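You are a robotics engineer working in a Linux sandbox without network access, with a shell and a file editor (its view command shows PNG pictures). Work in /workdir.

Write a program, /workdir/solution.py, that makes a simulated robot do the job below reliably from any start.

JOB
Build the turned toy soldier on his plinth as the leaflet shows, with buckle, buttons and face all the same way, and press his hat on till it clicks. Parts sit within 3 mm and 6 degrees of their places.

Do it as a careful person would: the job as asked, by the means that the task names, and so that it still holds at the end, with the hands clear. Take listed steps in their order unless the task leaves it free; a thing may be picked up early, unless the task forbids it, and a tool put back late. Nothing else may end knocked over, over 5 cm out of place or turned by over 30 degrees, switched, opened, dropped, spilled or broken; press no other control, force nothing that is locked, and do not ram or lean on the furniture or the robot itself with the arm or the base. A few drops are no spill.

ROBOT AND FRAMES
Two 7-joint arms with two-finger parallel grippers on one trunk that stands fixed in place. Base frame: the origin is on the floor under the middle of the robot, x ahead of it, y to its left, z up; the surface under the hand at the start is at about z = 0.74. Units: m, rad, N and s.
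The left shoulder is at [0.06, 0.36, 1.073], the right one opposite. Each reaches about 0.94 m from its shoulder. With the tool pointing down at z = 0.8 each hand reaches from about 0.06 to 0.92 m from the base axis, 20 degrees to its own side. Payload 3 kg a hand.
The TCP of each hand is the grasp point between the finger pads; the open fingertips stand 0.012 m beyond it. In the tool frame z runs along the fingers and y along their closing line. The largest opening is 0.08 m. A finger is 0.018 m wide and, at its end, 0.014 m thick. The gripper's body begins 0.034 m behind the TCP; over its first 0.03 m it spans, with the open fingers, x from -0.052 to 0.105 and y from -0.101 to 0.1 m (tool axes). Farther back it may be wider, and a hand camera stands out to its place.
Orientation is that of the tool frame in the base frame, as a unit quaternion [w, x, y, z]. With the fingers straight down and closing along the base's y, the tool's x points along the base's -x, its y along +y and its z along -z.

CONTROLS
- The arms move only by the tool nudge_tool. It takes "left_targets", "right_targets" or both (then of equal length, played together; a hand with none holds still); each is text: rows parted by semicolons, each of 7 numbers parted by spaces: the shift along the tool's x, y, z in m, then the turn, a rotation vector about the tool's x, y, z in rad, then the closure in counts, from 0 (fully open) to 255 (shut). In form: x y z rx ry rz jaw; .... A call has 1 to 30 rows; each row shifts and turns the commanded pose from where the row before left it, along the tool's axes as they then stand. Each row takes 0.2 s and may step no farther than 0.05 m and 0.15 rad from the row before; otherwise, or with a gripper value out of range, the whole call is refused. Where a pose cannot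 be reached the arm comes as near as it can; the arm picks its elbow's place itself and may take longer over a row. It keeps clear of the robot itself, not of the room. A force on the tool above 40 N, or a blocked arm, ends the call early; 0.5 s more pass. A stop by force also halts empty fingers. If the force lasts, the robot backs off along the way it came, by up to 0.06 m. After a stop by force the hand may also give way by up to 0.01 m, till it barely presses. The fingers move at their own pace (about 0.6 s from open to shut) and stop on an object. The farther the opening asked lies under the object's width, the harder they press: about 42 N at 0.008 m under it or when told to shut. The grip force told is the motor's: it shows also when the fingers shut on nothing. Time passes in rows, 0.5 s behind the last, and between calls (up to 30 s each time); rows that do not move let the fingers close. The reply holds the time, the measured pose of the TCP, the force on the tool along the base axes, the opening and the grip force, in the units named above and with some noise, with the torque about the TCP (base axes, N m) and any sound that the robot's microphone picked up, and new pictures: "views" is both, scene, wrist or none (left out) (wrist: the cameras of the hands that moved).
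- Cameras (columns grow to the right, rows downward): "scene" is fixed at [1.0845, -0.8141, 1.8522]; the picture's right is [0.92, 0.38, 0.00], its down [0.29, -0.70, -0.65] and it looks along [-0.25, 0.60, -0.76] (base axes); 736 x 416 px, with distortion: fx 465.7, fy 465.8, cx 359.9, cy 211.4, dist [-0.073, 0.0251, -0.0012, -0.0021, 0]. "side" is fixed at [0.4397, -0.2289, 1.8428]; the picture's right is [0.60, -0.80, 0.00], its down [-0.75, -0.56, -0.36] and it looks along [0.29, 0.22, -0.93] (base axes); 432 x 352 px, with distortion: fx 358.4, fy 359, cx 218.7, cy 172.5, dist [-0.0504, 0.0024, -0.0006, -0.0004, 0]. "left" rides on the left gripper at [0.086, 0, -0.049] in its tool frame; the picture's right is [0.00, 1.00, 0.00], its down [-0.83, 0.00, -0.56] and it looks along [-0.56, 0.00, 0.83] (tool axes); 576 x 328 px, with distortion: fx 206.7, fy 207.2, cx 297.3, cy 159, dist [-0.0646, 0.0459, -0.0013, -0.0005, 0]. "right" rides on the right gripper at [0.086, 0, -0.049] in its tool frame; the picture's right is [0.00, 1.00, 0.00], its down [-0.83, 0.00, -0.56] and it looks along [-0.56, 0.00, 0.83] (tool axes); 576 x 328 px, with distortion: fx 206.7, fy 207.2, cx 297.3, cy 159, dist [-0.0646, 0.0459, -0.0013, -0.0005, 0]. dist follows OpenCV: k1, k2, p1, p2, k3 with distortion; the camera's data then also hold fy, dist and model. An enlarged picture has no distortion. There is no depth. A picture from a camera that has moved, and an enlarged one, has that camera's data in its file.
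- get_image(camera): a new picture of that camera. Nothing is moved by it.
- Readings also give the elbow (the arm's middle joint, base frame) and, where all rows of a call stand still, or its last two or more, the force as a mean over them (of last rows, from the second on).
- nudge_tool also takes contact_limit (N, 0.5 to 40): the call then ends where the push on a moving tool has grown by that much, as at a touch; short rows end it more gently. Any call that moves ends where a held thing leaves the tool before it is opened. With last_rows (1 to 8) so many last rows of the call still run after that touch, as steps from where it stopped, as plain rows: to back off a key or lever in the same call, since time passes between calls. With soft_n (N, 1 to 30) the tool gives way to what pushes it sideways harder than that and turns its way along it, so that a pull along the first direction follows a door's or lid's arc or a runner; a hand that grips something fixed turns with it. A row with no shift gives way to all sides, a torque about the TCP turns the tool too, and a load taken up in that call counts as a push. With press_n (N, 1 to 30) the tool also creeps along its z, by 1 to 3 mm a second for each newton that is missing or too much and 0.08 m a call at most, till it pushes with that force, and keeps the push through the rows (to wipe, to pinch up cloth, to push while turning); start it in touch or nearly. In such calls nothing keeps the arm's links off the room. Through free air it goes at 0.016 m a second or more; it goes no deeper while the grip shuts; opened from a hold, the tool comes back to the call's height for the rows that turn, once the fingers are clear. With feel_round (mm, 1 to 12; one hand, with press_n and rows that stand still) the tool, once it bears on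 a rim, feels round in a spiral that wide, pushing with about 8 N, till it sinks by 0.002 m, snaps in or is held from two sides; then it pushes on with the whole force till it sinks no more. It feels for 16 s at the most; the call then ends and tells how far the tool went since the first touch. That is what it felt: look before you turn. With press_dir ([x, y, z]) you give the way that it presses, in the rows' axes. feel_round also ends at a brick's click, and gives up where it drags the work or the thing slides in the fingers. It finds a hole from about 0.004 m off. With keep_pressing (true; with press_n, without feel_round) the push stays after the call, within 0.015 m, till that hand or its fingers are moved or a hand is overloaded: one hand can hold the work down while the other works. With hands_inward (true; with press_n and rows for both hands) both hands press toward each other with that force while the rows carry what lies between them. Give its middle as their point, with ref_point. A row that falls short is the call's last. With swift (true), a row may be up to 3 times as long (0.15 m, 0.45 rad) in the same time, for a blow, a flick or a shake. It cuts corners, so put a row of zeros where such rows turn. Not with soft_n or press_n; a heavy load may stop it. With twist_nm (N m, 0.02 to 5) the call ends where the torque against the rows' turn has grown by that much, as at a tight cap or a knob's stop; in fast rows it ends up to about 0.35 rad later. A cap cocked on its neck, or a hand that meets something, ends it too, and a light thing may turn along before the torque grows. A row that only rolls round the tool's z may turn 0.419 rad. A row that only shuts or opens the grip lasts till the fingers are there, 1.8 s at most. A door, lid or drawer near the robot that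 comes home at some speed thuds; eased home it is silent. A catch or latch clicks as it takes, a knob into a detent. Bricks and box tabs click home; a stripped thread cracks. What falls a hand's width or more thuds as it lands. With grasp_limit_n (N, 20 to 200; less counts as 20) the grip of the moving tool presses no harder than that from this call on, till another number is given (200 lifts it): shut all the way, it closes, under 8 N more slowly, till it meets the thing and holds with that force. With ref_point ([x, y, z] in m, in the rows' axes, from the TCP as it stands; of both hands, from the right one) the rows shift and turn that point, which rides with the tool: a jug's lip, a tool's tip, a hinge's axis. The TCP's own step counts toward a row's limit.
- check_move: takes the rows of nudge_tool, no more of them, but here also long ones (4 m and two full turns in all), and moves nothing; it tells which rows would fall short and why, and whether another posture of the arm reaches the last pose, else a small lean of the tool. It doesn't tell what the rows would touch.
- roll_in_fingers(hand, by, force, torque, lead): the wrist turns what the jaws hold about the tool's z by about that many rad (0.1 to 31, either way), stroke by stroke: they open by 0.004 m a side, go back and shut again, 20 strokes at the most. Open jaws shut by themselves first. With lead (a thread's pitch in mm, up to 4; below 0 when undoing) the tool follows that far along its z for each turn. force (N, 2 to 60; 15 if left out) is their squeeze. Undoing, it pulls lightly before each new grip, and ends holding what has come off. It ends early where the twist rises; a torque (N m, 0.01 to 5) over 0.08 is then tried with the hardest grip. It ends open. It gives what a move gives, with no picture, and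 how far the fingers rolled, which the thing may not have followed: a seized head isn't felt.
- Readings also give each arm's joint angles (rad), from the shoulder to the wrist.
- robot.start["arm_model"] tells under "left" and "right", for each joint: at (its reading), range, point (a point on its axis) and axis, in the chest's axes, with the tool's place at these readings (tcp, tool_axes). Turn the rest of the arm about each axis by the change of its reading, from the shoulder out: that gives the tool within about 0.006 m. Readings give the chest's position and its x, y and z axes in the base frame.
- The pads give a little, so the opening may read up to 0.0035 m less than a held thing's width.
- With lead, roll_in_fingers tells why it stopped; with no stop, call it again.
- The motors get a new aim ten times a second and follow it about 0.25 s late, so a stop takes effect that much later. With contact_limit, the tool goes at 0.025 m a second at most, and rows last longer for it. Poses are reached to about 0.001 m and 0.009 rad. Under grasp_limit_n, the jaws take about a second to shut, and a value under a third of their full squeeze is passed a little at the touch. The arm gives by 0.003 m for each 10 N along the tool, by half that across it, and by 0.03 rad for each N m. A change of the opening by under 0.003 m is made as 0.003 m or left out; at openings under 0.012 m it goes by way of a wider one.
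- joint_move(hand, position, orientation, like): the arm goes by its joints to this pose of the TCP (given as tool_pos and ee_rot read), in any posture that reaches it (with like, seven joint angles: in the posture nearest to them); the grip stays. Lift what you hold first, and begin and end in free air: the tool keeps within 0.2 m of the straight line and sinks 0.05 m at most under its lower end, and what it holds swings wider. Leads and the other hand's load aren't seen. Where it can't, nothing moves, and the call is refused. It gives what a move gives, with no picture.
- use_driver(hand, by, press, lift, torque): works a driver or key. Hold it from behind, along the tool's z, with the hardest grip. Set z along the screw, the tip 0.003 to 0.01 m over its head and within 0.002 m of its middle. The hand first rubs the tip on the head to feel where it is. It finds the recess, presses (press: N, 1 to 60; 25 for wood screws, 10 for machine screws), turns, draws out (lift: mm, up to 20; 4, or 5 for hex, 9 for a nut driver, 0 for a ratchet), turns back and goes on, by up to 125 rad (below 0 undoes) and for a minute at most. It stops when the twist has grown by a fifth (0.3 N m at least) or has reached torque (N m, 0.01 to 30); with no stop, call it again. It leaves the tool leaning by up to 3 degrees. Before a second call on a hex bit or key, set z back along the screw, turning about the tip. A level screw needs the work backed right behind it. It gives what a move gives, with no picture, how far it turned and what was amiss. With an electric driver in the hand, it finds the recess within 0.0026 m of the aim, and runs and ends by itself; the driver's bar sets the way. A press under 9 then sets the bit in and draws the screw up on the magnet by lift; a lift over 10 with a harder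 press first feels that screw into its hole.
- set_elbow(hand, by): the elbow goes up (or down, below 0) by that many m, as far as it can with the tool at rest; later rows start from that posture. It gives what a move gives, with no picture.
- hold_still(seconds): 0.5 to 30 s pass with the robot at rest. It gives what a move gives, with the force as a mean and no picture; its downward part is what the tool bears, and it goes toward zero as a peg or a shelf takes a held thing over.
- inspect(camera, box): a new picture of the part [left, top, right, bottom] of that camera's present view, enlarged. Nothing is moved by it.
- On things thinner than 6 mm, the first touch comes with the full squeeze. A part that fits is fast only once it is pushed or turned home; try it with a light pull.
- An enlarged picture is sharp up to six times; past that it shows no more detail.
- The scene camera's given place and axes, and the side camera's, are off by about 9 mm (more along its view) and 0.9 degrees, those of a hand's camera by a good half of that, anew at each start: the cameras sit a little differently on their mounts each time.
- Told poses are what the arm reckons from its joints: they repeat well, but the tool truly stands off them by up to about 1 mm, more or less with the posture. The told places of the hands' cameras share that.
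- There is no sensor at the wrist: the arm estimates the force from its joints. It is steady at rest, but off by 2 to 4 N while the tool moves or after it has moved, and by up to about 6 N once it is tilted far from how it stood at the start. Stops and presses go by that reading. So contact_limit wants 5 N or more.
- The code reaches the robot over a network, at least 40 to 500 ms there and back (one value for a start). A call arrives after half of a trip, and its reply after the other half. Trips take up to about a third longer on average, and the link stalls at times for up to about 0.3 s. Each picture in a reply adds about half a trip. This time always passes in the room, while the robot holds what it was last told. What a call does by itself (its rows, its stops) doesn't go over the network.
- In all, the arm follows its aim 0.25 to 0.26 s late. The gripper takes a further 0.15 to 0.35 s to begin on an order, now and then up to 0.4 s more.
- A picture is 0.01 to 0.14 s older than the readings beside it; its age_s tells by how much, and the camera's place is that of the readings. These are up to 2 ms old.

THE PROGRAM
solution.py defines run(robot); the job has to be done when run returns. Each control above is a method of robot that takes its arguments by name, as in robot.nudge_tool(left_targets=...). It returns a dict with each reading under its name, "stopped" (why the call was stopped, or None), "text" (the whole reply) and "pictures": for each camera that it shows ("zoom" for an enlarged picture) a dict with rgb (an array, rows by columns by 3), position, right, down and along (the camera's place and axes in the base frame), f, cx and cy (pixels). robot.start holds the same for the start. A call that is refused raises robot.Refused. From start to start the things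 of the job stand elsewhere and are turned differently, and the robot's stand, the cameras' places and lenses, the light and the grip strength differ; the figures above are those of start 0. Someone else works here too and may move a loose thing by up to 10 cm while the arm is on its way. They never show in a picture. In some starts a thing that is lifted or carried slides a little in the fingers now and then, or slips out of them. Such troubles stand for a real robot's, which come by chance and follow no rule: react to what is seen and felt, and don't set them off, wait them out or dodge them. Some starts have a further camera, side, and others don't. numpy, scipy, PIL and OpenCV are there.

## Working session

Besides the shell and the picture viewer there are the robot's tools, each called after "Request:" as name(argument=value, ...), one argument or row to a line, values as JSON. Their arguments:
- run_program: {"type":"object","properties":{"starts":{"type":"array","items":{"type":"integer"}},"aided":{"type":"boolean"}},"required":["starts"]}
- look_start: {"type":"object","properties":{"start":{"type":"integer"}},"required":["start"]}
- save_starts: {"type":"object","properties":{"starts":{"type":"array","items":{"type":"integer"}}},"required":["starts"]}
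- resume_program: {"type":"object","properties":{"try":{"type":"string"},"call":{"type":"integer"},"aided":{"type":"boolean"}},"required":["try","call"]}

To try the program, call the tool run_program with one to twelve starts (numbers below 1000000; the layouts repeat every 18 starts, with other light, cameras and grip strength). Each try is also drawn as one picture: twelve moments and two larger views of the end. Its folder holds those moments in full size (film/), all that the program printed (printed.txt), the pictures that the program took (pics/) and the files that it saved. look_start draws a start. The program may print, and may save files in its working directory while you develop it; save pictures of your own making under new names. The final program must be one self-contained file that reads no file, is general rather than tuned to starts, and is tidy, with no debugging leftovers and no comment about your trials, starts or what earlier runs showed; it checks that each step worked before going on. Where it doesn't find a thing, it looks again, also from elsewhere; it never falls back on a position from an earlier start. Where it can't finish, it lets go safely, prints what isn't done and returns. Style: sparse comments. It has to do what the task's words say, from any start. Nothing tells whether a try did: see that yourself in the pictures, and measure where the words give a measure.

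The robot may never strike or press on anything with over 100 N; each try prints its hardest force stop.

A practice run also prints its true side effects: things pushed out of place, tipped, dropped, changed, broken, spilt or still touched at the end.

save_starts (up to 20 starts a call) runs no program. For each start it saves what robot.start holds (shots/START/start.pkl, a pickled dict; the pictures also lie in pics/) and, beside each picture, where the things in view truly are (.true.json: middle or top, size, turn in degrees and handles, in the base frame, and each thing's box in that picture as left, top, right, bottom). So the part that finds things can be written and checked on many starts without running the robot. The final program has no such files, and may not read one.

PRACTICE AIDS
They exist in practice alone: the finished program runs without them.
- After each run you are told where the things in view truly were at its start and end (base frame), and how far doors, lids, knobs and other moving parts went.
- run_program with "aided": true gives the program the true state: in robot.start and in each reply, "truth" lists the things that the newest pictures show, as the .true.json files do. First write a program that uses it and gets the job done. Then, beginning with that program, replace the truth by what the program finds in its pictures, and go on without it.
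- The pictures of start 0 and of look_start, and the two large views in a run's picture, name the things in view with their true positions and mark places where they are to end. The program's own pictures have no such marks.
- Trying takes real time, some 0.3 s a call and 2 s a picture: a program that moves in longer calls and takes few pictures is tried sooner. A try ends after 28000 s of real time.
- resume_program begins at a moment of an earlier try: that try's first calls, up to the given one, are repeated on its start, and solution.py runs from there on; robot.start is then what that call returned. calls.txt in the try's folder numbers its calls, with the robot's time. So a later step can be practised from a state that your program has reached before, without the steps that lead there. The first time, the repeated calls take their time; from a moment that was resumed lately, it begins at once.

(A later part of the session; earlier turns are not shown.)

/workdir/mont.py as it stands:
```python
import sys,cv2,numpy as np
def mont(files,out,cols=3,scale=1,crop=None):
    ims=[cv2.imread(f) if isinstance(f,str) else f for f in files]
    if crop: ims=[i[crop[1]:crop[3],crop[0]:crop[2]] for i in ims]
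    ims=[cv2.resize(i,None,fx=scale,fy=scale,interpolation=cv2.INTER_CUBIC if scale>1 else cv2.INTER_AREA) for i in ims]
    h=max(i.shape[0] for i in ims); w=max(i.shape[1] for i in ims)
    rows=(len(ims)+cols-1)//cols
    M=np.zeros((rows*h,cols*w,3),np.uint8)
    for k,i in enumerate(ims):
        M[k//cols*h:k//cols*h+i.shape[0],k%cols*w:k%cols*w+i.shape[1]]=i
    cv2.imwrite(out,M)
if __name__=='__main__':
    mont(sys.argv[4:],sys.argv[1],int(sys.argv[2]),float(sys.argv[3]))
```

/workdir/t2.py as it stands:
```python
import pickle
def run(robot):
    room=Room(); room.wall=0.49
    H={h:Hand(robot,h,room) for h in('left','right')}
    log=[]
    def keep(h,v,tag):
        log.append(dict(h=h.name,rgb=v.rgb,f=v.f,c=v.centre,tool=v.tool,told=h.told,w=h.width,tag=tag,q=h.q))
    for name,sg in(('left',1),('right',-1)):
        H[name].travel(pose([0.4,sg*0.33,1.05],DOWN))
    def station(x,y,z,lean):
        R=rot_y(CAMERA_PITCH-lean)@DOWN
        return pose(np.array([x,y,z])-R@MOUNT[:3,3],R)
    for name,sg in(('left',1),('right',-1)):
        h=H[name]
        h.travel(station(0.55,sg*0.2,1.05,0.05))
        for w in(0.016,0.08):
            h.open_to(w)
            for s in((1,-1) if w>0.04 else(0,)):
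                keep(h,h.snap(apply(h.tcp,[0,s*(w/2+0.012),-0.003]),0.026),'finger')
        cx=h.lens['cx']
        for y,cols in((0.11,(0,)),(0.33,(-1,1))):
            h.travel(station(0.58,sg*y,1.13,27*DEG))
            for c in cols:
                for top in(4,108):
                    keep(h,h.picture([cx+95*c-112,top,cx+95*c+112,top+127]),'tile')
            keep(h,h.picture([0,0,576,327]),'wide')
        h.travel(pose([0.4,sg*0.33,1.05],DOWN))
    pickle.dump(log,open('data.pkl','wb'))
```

View /workdir/v/a.png

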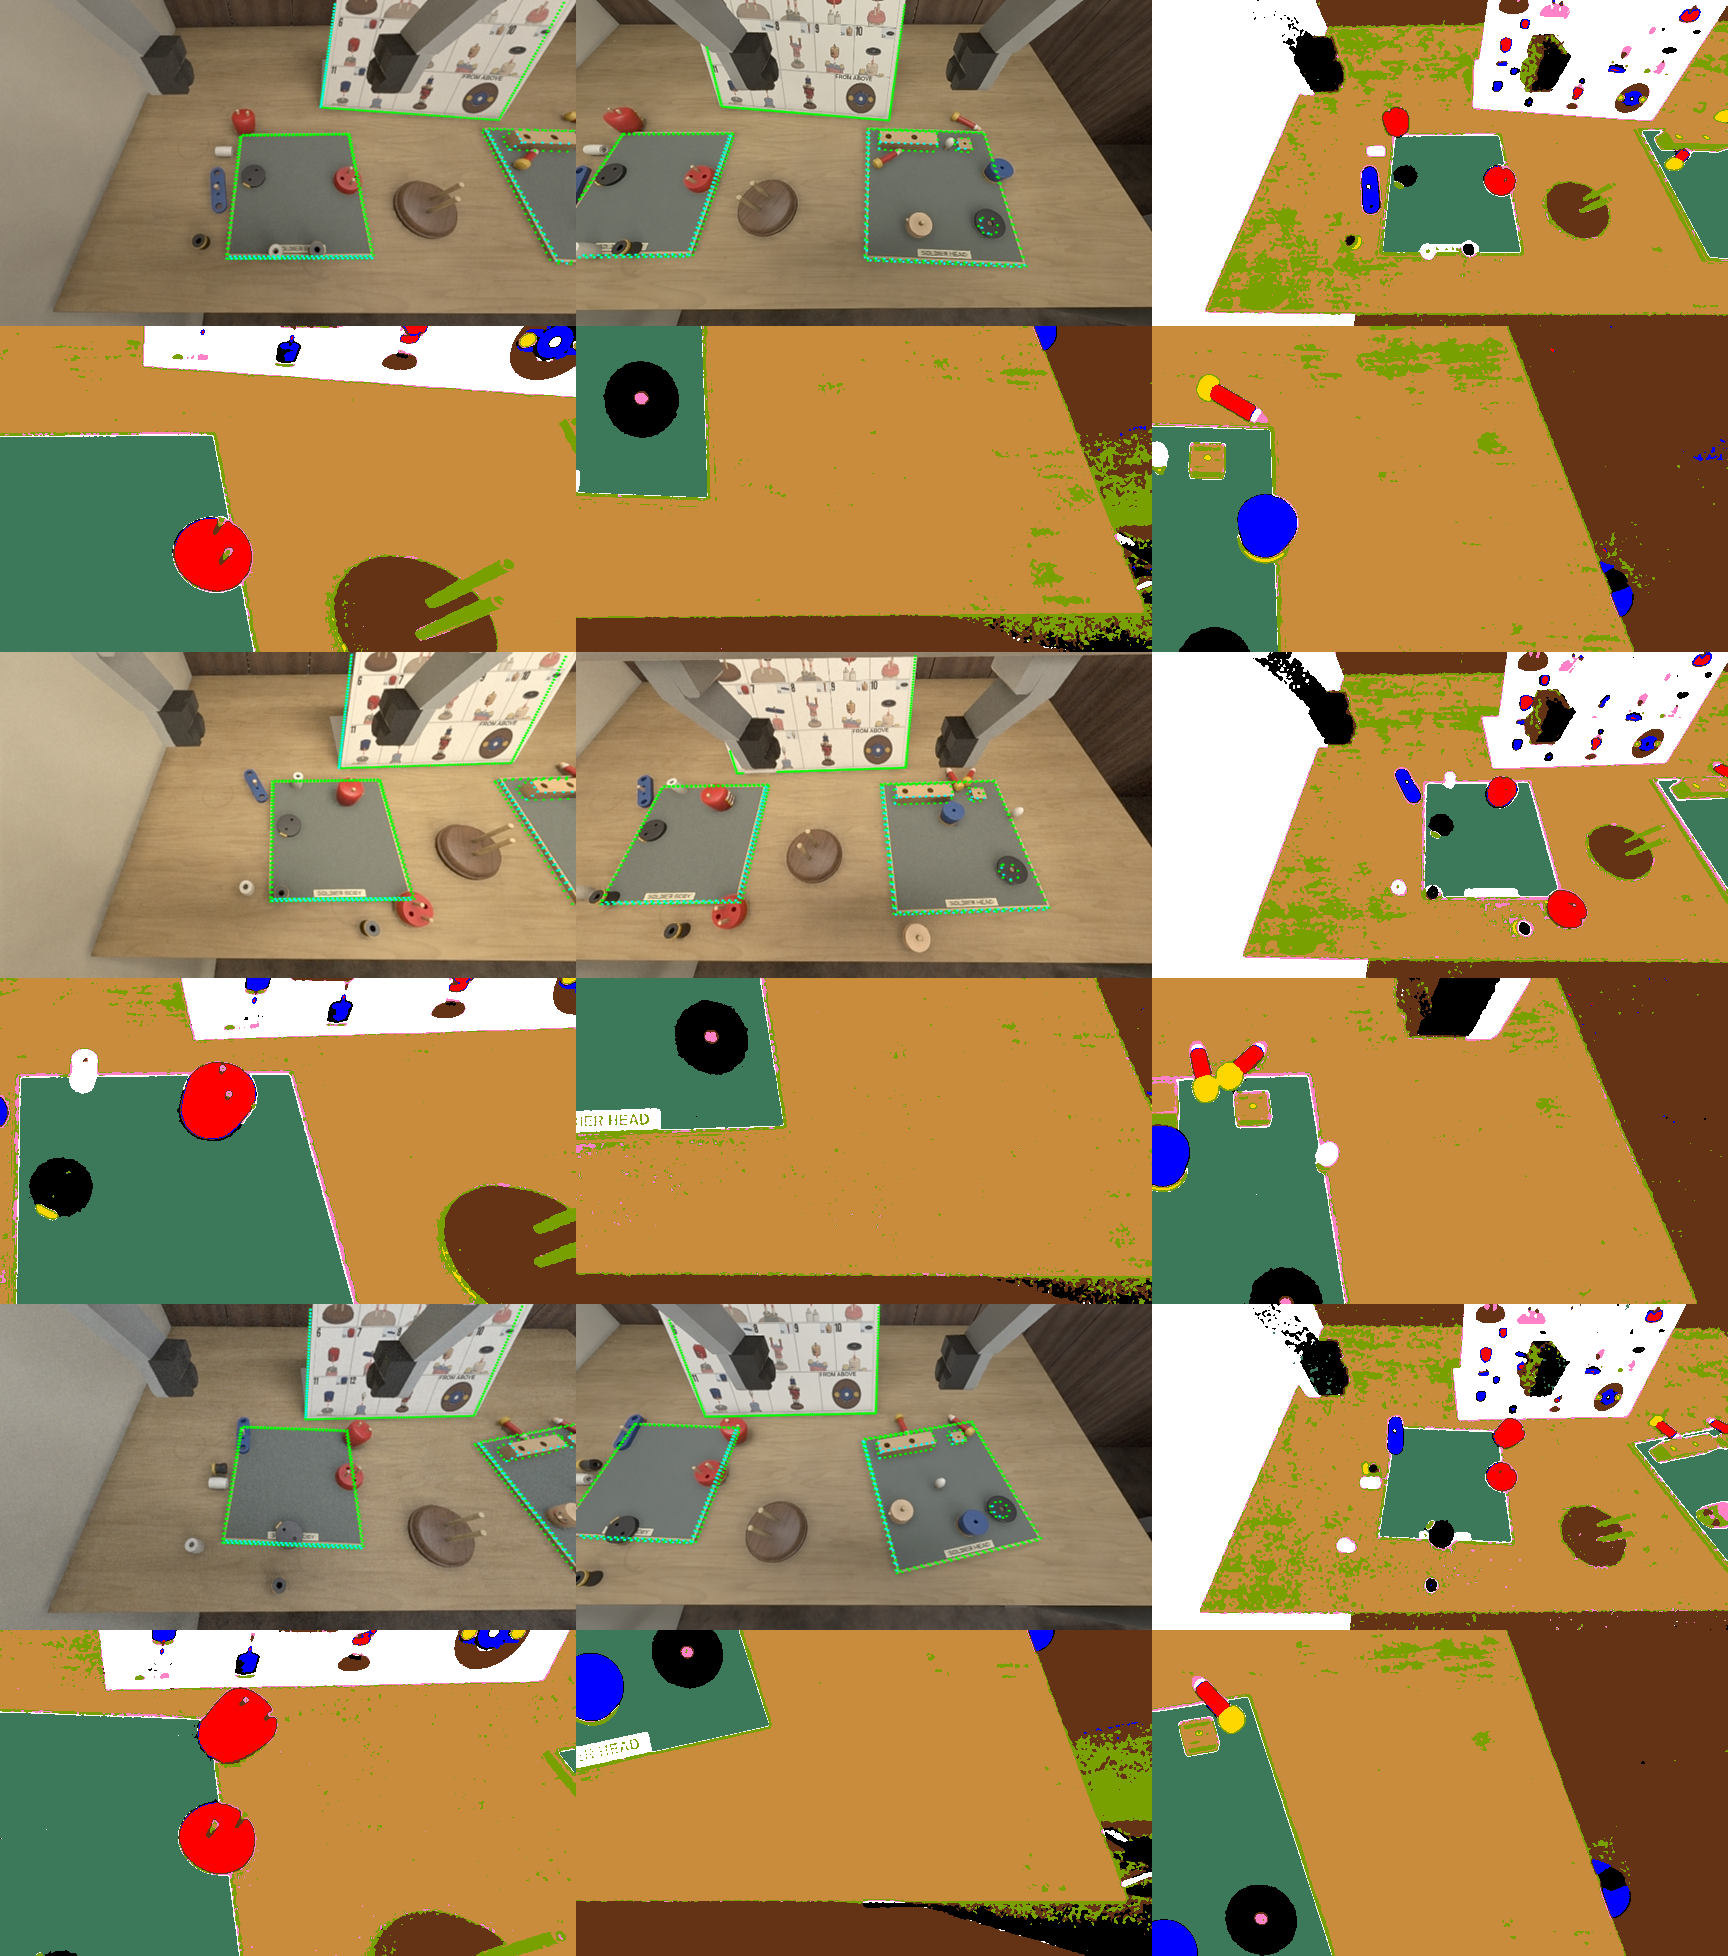

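```bash
cd /workdir; wc -l src/*.py dev.py t2.py; cat src/a_geom.py src/b_const.py
```

```text
  204 src/a_geom.py
   60 src/b_const.py
  235 src/c_vision.py
   48 src/d_kin.py
   86 src/e1_room.py
   62 src/e2_find.py
  178 src/f_hand.py
   29 dev.py
   28 t2.py
  930 total
import itertools
from dataclasses import dataclass, field
from functools import cached_property, lru_cache

import cv2
import numpy as np
from scipy.optimize import linear_sum_assignment
from scipy.spatial.transform import Rotation

MM = 0.001
DEG = np.pi / 180
UP = np.array([0.0, 0.0, 1.0])


# ---------------------------------------------------------------- poses

def unit(v):
    return v / np.maximum(np.linalg.norm(v, axis=-1, keepdims=True), 1e-12)


def rot(vec):
    return Rotation.from_rotvec(vec).as_matrix()


def rotvec(R):
    return Rotation.from_matrix(R).as_rotvec()


def rot_x(a):
    return rot([a, 0, 0])


def rot_y(a):
    return rot([0, a, 0])


def rot_z(a):
    return rot([0, 0, a])


def squared(M):
    u, _, v = np.linalg.svd(M)
    return u @ v


def pose(p=(0, 0, 0), R=None):
    T = np.eye(4)
    T[:3, 3] = p
    if R is not None:
        T[:3, :3] = R
    return T


def inv(T):
    return pose(-T[:3, :3].T @ T[:3, 3], T[:3, :3].T)


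def apply(T, points):
    return np.asarray(points) @ T[:3, :3].T + T[:3, 3]


def shifted(T, by):
    return pose(T[:3, 3] + by, T[:3, :3])


def heading(v):
    return np.arctan2(v[1], v[0])


def wrap(a):
    return (a + np.pi) % (2 * np.pi) - np.pi


def angle_between(a, b):
    return np.arccos(np.clip(unit(a) @ unit(b), -1, 1))


def swing(a, b):
    """The shortest turn that takes direction a to direction b."""
    axis = np.cross(a, b)
    if np.linalg.norm(axis) < 1e-9:
        axis = np.cross(a, [0.6, 0.8, 0.1])
    return rot(unit(axis) * angle_between(a, b))


# ---------------------------------------------------------------- shapes

WOOD, MAT, RED, BLUE, GOLD, WHITE, BLACK, SKIN, DOWEL, BROWN, STEEL = range(11)


class Solid:
    """A profile of (radius, height, paint) in mm, swept round a point, a line or a rectangle."""

    def __init__(self, profile, at=(0, 0, 0), core=(0, 0), sides=48, turn=None):
        profile = np.array(profile, float)
        self.r, self.z = profile[:, 0] * MM, profile[:, 1] * MM
        self.paint = profile[:, 2].astype(int)
        self.core = np.array(core) * MM
        self.frame = pose(np.array(at) * MM, turn)
        self.sides = sides

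    def distance(self, points):
        p = (points - self.frame[:3, 3]) @ self.frame[:3, :3]
        dx, dy, z = abs(p[..., 0]) - self.core[0], abs(p[..., 1]) - self.core[1], p[..., 2]
        out = np.hypot(np.maximum(dx, 0), np.maximum(dy, 0)) + np.minimum(np.maximum(dx, dy), 0)
        out -= np.interp(z, self.z, self.r)
        up = np.maximum(self.z[0] - z, z - self.z[-1])
        return np.hypot(np.maximum(out, 0), np.maximum(up, 0)) + np.minimum(np.maximum(out, up), 0)

    def mesh(self):
        """Edges (ends, the normals of the faces beside them, crispness) and spots on the faces."""
        a = (np.arange(self.sides) + 0.5) * 2 * np.pi / self.sides
        round_ = np.c_[np.cos(a), np.sin(a)] * (1 + np.pi ** 2 / 3 / self.sides ** 2)
        outline = self.r[:, None, None] * round_ + np.sign(round_) * self.core
        v = np.dstack([outline, np.repeat(self.z[:, None], self.sides, 1)])
        w = np.roll(v, -1, 1)
        walls = unit(np.cross(w[1:] - v[:-1], v[1:] - w[:-1]))
        cap = np.tile(UP, (1, self.sides, 1))
        faces = np.concatenate([-cap, walls, cap])
        paint = np.r_[self.paint[0], self.paint]
        rings = (v, w, faces[:-1], faces[1:], np.repeat((paint[:-1] != paint[1:])[:, None], self.sides, 1))
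        seams = (v[:-1], v[1:], np.roll(walls, 1, 1), walls, np.zeros(walls.shape[:2], bool))
        p, q, n, m = (np.concatenate([x, y]).reshape(-1, 3) for x, y in zip(rings[:4], seams[:4]))
        painted = np.concatenate([rings[4], seams[4]]).ravel()
        crisp = np.where(painted, 1.0, 0.5 * ((n * m).sum(1) < 0.82))

        spots = []
        for k in range(len(self.z) - 1):
            rows = max(1, int(np.hypot(self.z[k + 1] - self.z[k], self.r[k + 1] - self.r[k]) / 0.004))
            for s in (np.arange(rows) + 0.5) / rows:
                for t in (0.5,) if self.sides > 4 and not self.core.any() else np.linspace(0.05, 0.95, 9):
                    mix = [v[j] * (1 - t) + w[j] * t for j in (k, k + 1)]
                    area = np.linalg.norm(np.cross(w[k + 1] - v[k], v[k + 1] - w[k]), axis=1) / 2 / rows
                    area = area if self.sides > 4 and not self.core.any() else area / 9
                    spots.append(np.c_[mix[0] * (1 - s) + mix[1] * s, walls[k], area, 0 * area + self.paint[k]])
        half = self.core + self.r.max()
        step = max(0.002, np.sqrt(half[0] * half[1]) / 7)
        grid = np.array([(x, y, 0) for x in np.arange(step / 2 - half[0], half[0], step)
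                         for y in np.arange(step / 2 - half[1], half[1], step)]).reshape(-1, 3)
        for k, way in ((0, -1), (-1, 1)):
            gap = np.linalg.norm(np.maximum(abs(grid[:, :2]) - self.core, 0), axis=1)
            g = grid[gap <= self.r[k]] + self.z[k] * UP
            spots.append(np.c_[g, np.tile([0, 0, way, step ** 2, self.paint[k]], (len(g), 1))])
        spots = np.concatenate(spots)
        R = self.frame[:3, :3].T
        spots[:, :3], spots[:, 3:6] = apply(self.frame, spots[:, :3]), spots[:, 3:6] @ R
        return np.c_[apply(self.frame, p), apply(self.frame, q), n @ R, m @ R, crisp], spots


def box(low, high, paint):
    low, high = np.array(low, float), np.array(high, float)
    mid = (low + high) / 2
    return Solid([(0.01, low[2], paint), (0.01, high[2], paint)], (*mid[:2], 0), (high - mid)[:2], sides=4)


def ball(at, r, paint):
    a = np.linspace(0.1, np.pi - 0.1, 9)
    return Solid([(r * np.sin(t), -r * np.cos(t), paint) for t in a], at, sides=16)


def peg(x, y, r, z0, z1, chamfer=1.0):
    return Solid([(r, z0, DOWEL), (r, z1 - chamfer, DOWEL), (r - chamfer, z1, DOWEL)], (x, y, 0), sides=24)


def turned(paint, *profile, **options):
    """A solid from (radius, height) pairs; a third entry changes the paint from there on."""
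    rows = []
    for r, z, *new in profile:
        paint = new[0] if new else paint
        rows.append((r, z, paint))
    return Solid(rows, **options)


def hole(x, y, z, r):
    return [((x, y, z), (0, 0, 1), r, None), ((x, y, 0), (0, 0, -1), r, None)]


def daub(x, y, z, r, paint):
    return (x, y, z), unit(np.array([x, y, 0.0])), r, paint


class Shape:
    """Solids, and round marks on them as (middle, normal, radius, paint), in mm."""

    def __init__(self, solids, marks=()):
        self.solids = solids
        edges, spots = map(list, zip(*(s.mesh() for s in solids)))
        spots = np.concatenate(spots)
        spots = spots[self.distance(spots[:, :3] + spots[:, 3:6] * 0.3 * MM) > 0]
        a = np.linspace(0, 2 * np.pi, 25)
        for middle, normal, r, paint in marks:
            ring = (middle + r * np.c_[np.cos(a), np.sin(a), 0 * a] @ swing(UP, np.array(normal)).T) * MM
            edges.append(np.c_[ring[:-1], ring[1:], np.tile([*normal, *normal, 1], (24, 1))])
            spots = spots[np.linalg.norm(spots[:, :3] / MM - middle, axis=1) > r + 0.5]
            if paint is not None:
                spots = np.r_[spots, [np.r_[np.array(middle) * MM, normal, np.pi * (r * MM) ** 2, paint]]]
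        self.edges, self.spots = np.concatenate(edges), spots
        corners = self.edges[:, :3]
        self.middle = (corners.min(0) + corners.max(0)) / 2
        self.size = np.linalg.norm(corners - self.middle, axis=1).max()
        self.height = corners[:, 2].max()

    def distance(self, points):
        return np.min([s.distance(points) for s in self.solids], axis=0)
# ---------------------------------------------------------------- the toy and its surroundings

# A part's frame has its origin in the middle of its underside; the soldier faces along -y.
SIDES = (1, -1)
BRAIDS = ((22.8, 8.8), (23.7, 18.6), (24.1, 28.4))
SHAPES = {
    "plinth": Shape([turned(BROWN, (54.8, 0), (54.9, 8.3), (52.6, 10.2), (50.5, 15.3), (45.7, 21.3))]
                    + [peg(13.5 * s, 0, 4, 21.3, 93.8) for s in SIDES]),
    "boot": Shape([turned(BLACK, (11.3, 0), (12.1, 0.6), (12.1, 6.1), (10.4, 10.4), (11, 21.7, GOLD), (12.2, 22),
                          (12.2, 25.5), (11.5, 26.1, BLACK), (11.49, 26.11))], hole(0, 0, 26.1, 5.4)),
    "leg": Shape([turned(WHITE, (9.75, 0), (10.4, 0.6), (11.25, 10.3), (11.45, 20.7), (10.45, 33.4), (9.8, 34))],
                 hole(0, 0, 34, 5.4)),
    "skirt": Shape([turned(GOLD, (27.9, 0), (27.95, 2.6, RED), (28, 7.8), (24.05, 17.7))]
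                   + [peg(0, 12 * s, 3, 17.7, 38.7) for s in SIDES], hole(13.5, 0, 17.7, 4.4) + hole(-13.5, 0, 17.7, 4.4)),
    "belt": Shape([turned(BLACK, (23.5, 0), (24.35, 0.7), (24.45, 8.2), (23.65, 9)), box((-7, -25.7, 0.7), (7, -23.4, 8.3), GOLD)],
                  hole(0, 12, 9, 3.4) + hole(0, -12, 9, 3.4)),
    "chest": Shape([turned(RED, (23.4, 0), (24.5, 7.9), (25.7, 20), (26.1, 31.7), (25.6, 37.3), (22.7, 41.6))]
                   + [peg(12 * s, 0, 3, 41.6, 50.2) for s in SIDES]
                   + [ball((9.6 * s, -y, z), 2.4, GOLD) for s in SIDES for y, z in BRAIDS]
                   + [box((-8, -y - 2.2, z - 1.1), (8, -y + 1, z + 1.1), WHITE) for y, z in BRAIDS]),
    "yoke": Shape([turned(BLUE, (13.9, 0), (14, 9), core=(34.7, 0)), peg(0, 0, 4, 9, 23, 1.2)],
                  [mark for s in SIDES for mark in hole(12 * s, 0, 9, 3.35) + hole(36.5 * s, 0, 9, 6.8)]),
    "arm": Shape([turned(WHITE, (6.35, 10.3), (6.35, 15.9, RED), (6.35, 59.7), sides=32),
                  turned(GOLD, (10.45, 59.7), (10.45, 68.1), (7.2, 72.2), sides=32), ball((0, 0, 5.8), 5.85, SKIN)]),
    "head": Shape([turned(GOLD, (16.9, 0), (17, 3.4, SKIN), (19, 6.9), (19.6, 18), (18.85, 33.4)), peg(0, 0, 4, 33.4, 49.4, 1.2),
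                   turned(SKIN, (2.8, 18.5), (2.3, 22.3), (1.2, 23.6), at=(0, 0, 20.5), sides=16, turn=rot_x(np.pi / 2))],
                  [mark for s in SIDES for mark in (daub(6.4 * s, -18.5, 24.3, 2.7, WHITE), daub(6.4 * s, -18.6, 24.3, 1.6, BLACK),
                                                    daub(11 * s, -16.4, 18, 3, RED))]),
    "brim": Shape([turned(BLACK, (25.15, 0), (25.9, 0.8), (25.9, 3.9), (24.9, 4.9))], hole(0, 0, 4.9, 5.4)),
    "hat": Shape([turned(GOLD, (19.1, 0), (19.1, 5.6), (18.7, 5.95, BLUE), (21.2, 32.6), (20.4, 33.4))], hole(0, 0, 33.4, 4.2)),
    "plume": Shape([turned(WHITE, (5.5, 14.5), (7.85, 20.6), (7.9, 28), (5.9, 34.3), (3.2, 37.2), (1.8, 38.5), sides=24),
                    turned(GOLD, (5.8, 11.4), (5.8, 14.5), sides=24), turned(DOWEL, (2.1, 0), (3, 0.6), (3, 11.4), sides=16)]),
    "body board": Shape([box((-130, -125, 0), (130, 125, 8.2), WOOD), box((-127, -122, 8.2), (127, 122, 9), MAT)]),
    "head board": Shape([box((-140, -135, 0), (140, 135, 8.2), WOOD), box((-137, -132, 8.2), (137, 132, 9), MAT),
                         box((82, -11, 9), (114, 109, 37), SKIN), box((84, -88, 9), (112, -60, 21), SKIN),
                         turned(DOWEL, (15, 9), (15, 16.5), at=(-75, -85, 0), sides=24)]),
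    "leaflet": Shape([turned(WHITE, (0.01, -3), (0.01, 0), at=(84, 0, 124), core=(150, 212), sides=4, turn=rot_y(-56 * DEG))]),
}

TABLE = 0.74
TABLE_FRONT = 0.5
WIDEST = 0.08
ELBOW_STRAIGHTEST = 0.56
DOWN = np.diag([-1.0, 1.0, -1.0])
CAMERA_PITCH = 0.598
MOUNT = pose((0.0859, 0, -0.049), rot_y(-CAMERA_PITCH) @ rot_z(np.pi / 2))
FLAT = ("body board", "head board")
BERTH = {"leaflet": 0.012}

# The straight edges of a finger that its camera sees, from the pad's face, in mm.
FINGER_EDGES = np.array([(8.63, 14.42, 7, 8.77, 14.44, -4.5), (8.72, 9.52, 7.5, 8.92, 9.45, -4.5),
                         (7.77, 13, 10.32, 7.28, 1, 10.44), (-8.43, 7, -6.08, -6.97, 1.3, -6.67),
                         (7.5, 8.08, -6.21, -7, 8.09, -6.23), (9.06, 16.08, -6.96, 10.42, 24.22, -21.09),
                         (10.4, 25.39, -23.44, 10.46, 25.38, -29.94)]) * MM

# For each paint, beside the table's wood: coolness, pinkness and log brightness, then their spreads.
PAINTS = np.array([(0, 0, 0, 0.04, 0.025, 0.4), (0.51, 0.03, -0.3, 0.04, 0.025, 0.35), (-0.65, 1.05, -0.5, 0.3, 0.25, 0.5),
                   (1.15, 0.28, -0.55, 0.3, 0.1, 0.5), (-0.55, -0.5, -0.15, 0.3, 0.22, 0.5), (0.42, 0.09, 0.35, 0.08, 0.035, 0.4),
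                   (0.5, 0.14, -0.8, 0.06, 0.04, 0.55), (0.08, 0.1, 0.2, 0.09, 0.035, 0.45), (-0.04, 0, -0.2, 0.12, 0.06, 0.5),
                   (-0.02, 0.15, -0.6, 0.13, 0.04, 0.35)], np.float32)
```

```bash
cd /workdir; cat src/c_vision.py src/d_kin.py
```

```text
# ---------------------------------------------------------------- pictures

class View:
    """An undistorted picture, its camera's pose, and the things known to stand in the way."""

    def __init__(self, rgb, f, centre, camera, blockers=(), wood=None):
        self.rgb, self.f, self.centre, self.camera = rgb, f, np.array(centre), camera
        self.blockers, self.wood = list(blockers), wood
        self.smooth = cv2.GaussianBlur(rgb.astype(np.float32), (0, 0), 0.7)
        self.fields = {}

    def project(self, points):
        p = (points - self.camera[:3, 3]) @ self.camera[:3, :3]
        return self.centre + self.f * p[..., :2] / np.maximum(p[..., 2:], 1e-3)

    def scale(self, point):
        """Pixels for each metre at the point."""
        return self.f / max((point - self.camera[:3, 3]) @ self.camera[:3, 2], 0.02)

    def slopes(self, points, normal):
        """How fast each point's image moves along its normal as the point moves."""
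        p = (points - self.camera[:3, 3]) @ self.camera[:3, :3]
        return self.f / p[:, 2:] * np.c_[normal, -(normal * p[:, :2]).sum(1) / p[:, 2]] @ self.camera[:3, :3].T

    def tints(self):
        r, g, b = np.moveaxis(np.log(cv2.GaussianBlur(self.smooth, (0, 0), 0.6) + 6), -1, 0)
        return np.dstack([b - r, r + b - 2 * g, (r + g + b) / 3])

    @cached_property
    def paints(self):
        """For each paint and pixel: how likely that paint is, beside the likeliest."""
        tints = self.tints() - self.wood
        odds = np.array([(1 + (((tints - p[:3]) / p[3:]) ** 2).sum(2) / 8) ** -5 / p[3:].prod() ** 0.7 for p in PAINTS])
        return np.sqrt(odds / odds.max(0)).astype(np.float16)

    def edge_field(self, tolerance):
        """For eight directions: how clear an edge lies within so many pixels."""
        if tolerance not in self.fields:
            dx, dy = (cv2.Sobel(self.smooth, -1, k, 1 - k) / 8 for k in (1, 0))
            angles = np.arange(8) * np.pi / 8
            strength = np.array([contrast(dx * np.cos(a) + dy * np.sin(a), self.smooth) for a in angles], np.float32)
            clear = strength ** 2 / (1 + strength ** 2) * (strength > 0.9 * strength.max(0))
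            disc = cv2.getStructuringElement(cv2.MORPH_ELLIPSE, (2 * tolerance + 1,) * 2)
            field = np.array([cv2.GaussianBlur(cv2.dilate(c, disc), (0, 0), 0.5 * tolerance) for c in clear])
            field[:, (0, -1)] = field[:, :, (0, -1)] = 0.3
            self.fields[tolerance] = field.astype(np.float16)
        return self.fields[tolerance]

    def inside(self, uv, margin=2):
        h, w = self.rgb.shape[:2]
        return (uv[..., 0] > margin) & (uv[..., 0] < w - 1 - margin) & (uv[..., 1] > margin) & (uv[..., 1] < h - 1 - margin)


def contrast(change, colour):
    """A change of colour, measured by the faintest that counts as an edge."""
    grey = change.mean(-1)
    return np.sqrt(grey ** 2 + 2 * ((change - grey[..., None]) ** 2).sum(-1)) / (0.03 * colour.mean(-1) + 1.5)


def sample(image, uv):
    uv = uv.astype(np.float32)
    return cv2.remap(image, uv[..., 0], uv[..., 1], cv2.INTER_LINEAR, borderMode=cv2.BORDER_REPLICATE)


def hidden(points, eye, shape, T, margin):
    """Which points the shape at T hides from the eye."""
    back = inv(T)
    points, eye = apply(back, points), apply(back, eye)
    way = unit(eye - points)
    along = ((shape.middle - points) * way).sum(1)
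    room = (shape.size + 0.002) ** 2 - ((shape.middle - points) ** 2).sum(1) + along ** 2
    half = np.sqrt(np.maximum(room, 0))
    live = np.flatnonzero((room > 0) & (along + half > 0))
    t, end = np.maximum(along - half, 0.8 * MM), along + half
    out = np.zeros(len(points), bool)
    for _ in range(40):
        if not len(live):
            break
        d = shape.distance(points[live] + way[live] * t[live, None])
        out[live[d < margin]] = True
        t[live] += np.maximum(0.8 * d, 0.3 * MM + 0.08 * np.minimum(t[live], 0.015))
        live = live[(d >= margin) & (t[live] < end[live])]
    return out


def visible(view, shape, T, points, margin=0.6 * MM):
    world, eye = apply(T, points), view.camera[:3, 3]
    keep = np.flatnonzero(view.inside(view.project(world)))
    for other, at, gap in [(shape, T, -0.12 * MM)] + [(s, at, margin) for s, at in view.blockers]:
        keep = keep[~hidden(world[keep], eye, other, at, gap)]
    return keep


def outline(view, shape, T, count=400):
    """Points on the edges that the view should show: place, direction and weight."""
    e = shape.edges
    to_eye = unit(apply(inv(T), view.camera[:3, 3]) - (e[:, :3] + e[:, 3:6]) / 2)
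    a, b = (e[:, 6:9] * to_eye).sum(1), (e[:, 9:12] * to_eye).sum(1)
    weight = np.where(a * b < 0, 1.0, e[:, 12] * (a > 0))
    k = np.flatnonzero(weight)
    length = np.linalg.norm(np.cross(e[k, 3:6] - e[k, :3], to_eye[k]), axis=1)
    total = np.cumsum(length)
    at = (np.arange(count) + 0.5) / count * total[-1]
    i = np.searchsorted(total, at)
    k, s = k[i], ((total[i] - at) / length[i])[:, None]
    points = e[k, :3] * s + e[k, 3:6] * (1 - s)
    keep = visible(view, shape, T, points)
    return points[keep], unit(e[k, 3:6] - e[k, :3])[keep], weight[k][keep]


def across(view, T, points, ways):
    world = apply(T, points)
    uv = view.project(world)
    t = unit(view.project(world + 1e-4 * ways @ T[:3, :3].T) - uv)
    return uv, np.c_[-t[:, 1], t[:, 0]]


def find_edges(view, uv, normal, reach):
    """The offset along each normal to the likeliest edge, and how clear that edge is."""
    step = 0.5 if reach < 6 else 1.0
    s = np.arange(-np.ceil(reach / step) - 2, np.ceil(reach / step) + 3) * step
    line = uv[:, None] + s[None, :, None] * normal[:, None]
    side = normal[:, None, ::-1] * [1.2, -1.2]
    colour = (sample(view.smooth, line - side) + sample(view.smooth, line) + sample(view.smooth, line + side)) / 3
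    change = (colour[:, 2:] - colour[:, :-2]) / (2 * step)
    g = contrast(change, np.zeros(3))
    mid, strength = g[:, 1:-1], contrast(change[:, 1:-1], colour[:, 2:-2])
    clear = strength ** 2 / (1 + strength ** 2)
    peak = (mid >= g[:, :-2]) & (mid > g[:, 2:])
    score = peak * clear * strength ** 0.25 * np.exp(-(s[2:-2] / reach) ** 2)
    rows, k = np.arange(len(uv)), score.argmax(1)
    lo, top, hi = g[rows, k], g[rows, k + 1], g[rows, k + 2]
    offset = s[k + 2] + step * np.clip((lo - hi) / (2 * np.minimum(lo - 2 * top + hi, -1e-6)), -1, 1)
    return offset, clear[rows, k] * peak[rows, k]


def pick_out(layers, layer, uv):
    u, v = np.moveaxis(np.round(uv).astype(int), -1, 0)
    return layers[layer, v.clip(0, layers.shape[1] - 1), u.clip(0, layers.shape[2] - 1)]


def edge_match(shapes, T, views, shifts, tolerance, count=90):
    """How well the outline agrees with the pictures' edges after each of the shifts."""
    found, wanted = np.zeros(len(shifts)), 1e-9
    for shape, view in zip(shapes, views):
        points, ways, weight = outline(view, shape, T, count)
        if len(points):
            normal = across(view, T, points, ways)[1]
            layer = np.round(np.arctan2(normal[:, 1], normal[:, 0]) * 8 / np.pi).astype(int) % 8
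            field = view.edge_field(max(1, round(tolerance * view.scale(apply(T, shape.middle)))))
            found += pick_out(field, layer, view.project(apply(T, points) + shifts[:, None])) @ weight
            wanted += weight.sum()
    return found / wanted


def paint_match(shape, T, views, shifts=np.zeros((1, 3)), count=70):
    """How well the paints agree with the pictures' colours; small patches count for more than their size."""
    found, wanted = np.zeros(len(shifts)), 1e-9
    spots, paint = shape.spots, shape.spots[:, 7].astype(int)
    for view in views:
        facing = (spots[:, 3:6] * unit(apply(inv(T), view.camera[:3, 3]) - spots[:, :3])).sum(1)
        area = spots[:, 6] * facing * (facing > 0.25)
        total = np.cumsum(area / (np.bincount(paint, area)[paint] + 2e-5) ** 0.4)
        k = np.searchsorted(total, (np.arange(count) + 0.5) / count * total[-1])
        k = k[visible(view, shape, T, spots[k, :3])]
        found += pick_out(view.paints, paint[k], view.project(apply(T, spots[k, :3]) + shifts[:, None])).sum(1, float)
        wanted += len(k)
    return found / wanted


def lattice(extent, step):
    axes = [np.arange(-(n := int(e / s + 0.5)), n + 1) * s for e, s in zip(extent, np.broadcast_to(step, 3))]
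    return np.stack(np.meshgrid(*axes), -1).reshape(-1, 3)


def fit(shapes, T, views, doubt, reaches, slack=0.2 * MM, axes=np.eye(3), expected=None):
    """Lays the outline on the edges in the views. Gives the pose and the share of the outline found.

    The doubt is that of the expected place and turn along the axes; each view may be off by the slack."""
    expected, middle = T if expected is None else expected, shapes[0].middle
    frame = np.kron(np.eye(2), axes)
    firmness = frame @ np.diag(np.asarray(doubt, float) ** -2) @ frame.T
    nudges, share = np.zeros((len(views), 3)), 0.0
    for reach in reaches:
        seen, found, wanted = [], 0.0, 1e-9
        for k, (shape, view) in enumerate(zip(shapes, views)):
            at, scale = shifted(T, nudges[k]), view.scale(apply(T, middle))
            points, ways, weight = outline(view, shape, at, 300)
            if len(points) > 10:
                uv, normal = across(view, at, points, ways)
                offset, clear = find_edges(view, uv, normal, max(reach * scale, 1.5))
                noise = np.hypot(0.4, 0.05 * MM * scale)
                seen.append((k, points, uv + offset[:, None] * normal, normal, 0.15 * weight * clear / noise ** 2,
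                             max(reach * scale / 3, noise)))
                found += (weight * clear) @ (abs(offset) < max(1.0, 0.2 * MM * scale))
                wanted += weight.sum()
        share = found / wanted
        for _ in range(4):
            pivot = apply(T, middle)
            H = np.eye(6 + nudges.size) / slack ** 2
            H[:6, :6] = firmness
            b = H @ np.r_[apply(expected, middle) - pivot, rotvec(expected[:3, :3] @ T[:3, :3].T), -nudges.ravel()]
            for k, points, target, normal, weight, spread_px in seen:
                world = apply(T, points)
                miss = ((target - views[k].project(world + nudges[k])) * normal).sum(1)
                g = views[k].slopes(world, normal)
                J, w = np.c_[g, np.cross(world - pivot, g), g], weight / (1 + (miss / spread_px) ** 2) ** 2
                rows = np.r_[:6, 6 + 3 * k:9 + 3 * k]
                H[np.ix_(rows, rows)] += J.T @ (J * w[:, None])
                b[rows] += J.T @ (w * miss)
            x = np.linalg.solve(H, b)
            T = pose(pivot + x[:3], rot(x[3:6])) @ pose(-pivot) @ T
            nudges += x[6:].reshape(-1, 3)
    return T, share


class FingerLines:
    middle, size = np.zeros(3), 0.0

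    def __init__(self, width):
        ends = np.concatenate([(FINGER_EDGES + np.tile([0, width / 2, 0], 2)) * np.tile([1, s, 1], 2) for s in SIDES])
        self.edges = np.c_[ends, np.tile([*-MOUNT[:3, 2], *-MOUNT[:3, 2], 1], (len(ends), 1))]

    def distance(self, points):
        return np.ones(len(points))


def true_mount(views, widths):
    """Where the camera truly sits on the hand, from views of the fingers at several openings."""
    views = [View(v.rgb, v.f, v.centre, np.eye(4)) for v in views]
    lines, told = [FingerLines(w) for w in widths], inv(MOUNT)
    shifts = lattice((0.015, 0.015, 0.028), (0.0013, 0.0013, 0.002))
    T = shifted(told, shifts[edge_match(lines, told, views, shifts, 0.8 * MM).argmax()])
    T, share = fit(lines, T, views, [0.02] * 3 + [0.015] * 3, np.array([2, 1.5, 1, 0.6, 0.4, 0.3, 0.3]) * MM, 0.02 * MM)
    return inv(T), share
# ---------------------------------------------------------------- the arms' geometry

class Chain:
    """One arm's joints. All methods take many postures at once."""

    def __init__(self, model, chest):
        self.at = np.array(model["at"])
        self.low, self.high = np.array(model["range"]).T
        self.points = apply(chest, model["point"])
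        self.axes = unit(np.array(model["axis"]) @ chest[:3, :3].T)
        self.tool = chest @ pose(model["tcp"], squared(np.array(model["tool_axes"]).T))
        self.shoulder = self.points[0]
        self.skews = np.cross(np.eye(3), self.axes[:, None])

    def forward(self, q):
        """The tool's pose, and each joint's point and axis."""
        turn = q - self.at
        R, p = np.tile(np.eye(3), (len(q), 1, 1)), np.zeros((len(q), 3))
        points, axes = [], []
        for k, K in enumerate(self.skews):
            points.append(p + R @ self.points[k])
            axes.append(R @ self.axes[k])
            s, c = np.sin(turn[:, k, None, None]), np.cos(turn[:, k, None, None])
            R = R @ (np.eye(3) + s * K + (1 - c) * (K @ K))
            p = points[-1] - R @ self.points[k]
        T = np.tile(np.eye(4), (len(q), 1, 1))
        T[:, :3, :3], T[:, :3, 3] = R @ self.tool[:3, :3], p + R @ self.tool[:3, 3]
        return T, np.stack(points, 1), np.stack(axes, 1)

    def solve(self, targets, q, rounds=30):
        """Postures near q that reach the targets, and whether they do."""
        low, high = self.low + 0.07, self.high - 0.07
        low[3] = ELBOW_STRAIGHTEST
        q = np.clip(q, low, high)
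        scale = np.array([1, 1, 1, 0.2, 0.2, 0.2])
        for k in range(rounds + 1):
            T, points, axes = self.forward(q)
            miss = np.c_[targets[..., :3, 3] - T[:, :3, 3],
                         rotvec(targets[..., :3, :3] @ T[:, :3, :3].transpose(0, 2, 1))] * scale
            reached = np.linalg.norm(miss, axis=1) < 0.3 * MM
            if k == rounds or reached.all():
                return q, reached
            J = np.dstack([np.cross(axes, T[:, None, :3, 3] - points), axes]) * scale
            damping = (2e-5 + 0.05 * (miss ** 2).sum(1))[:, None, None] * np.eye(6)
            for _ in range(2):
                step = (J @ np.linalg.solve(J.transpose(0, 2, 1) @ J + damping, miss[..., None]))[..., 0]
                J = J * ~(((q <= low) & (step < 0)) | ((q >= high) & (step > 0)))[..., None]
            q = np.clip(q + np.clip(step, -0.5, 0.5), low, high)
```

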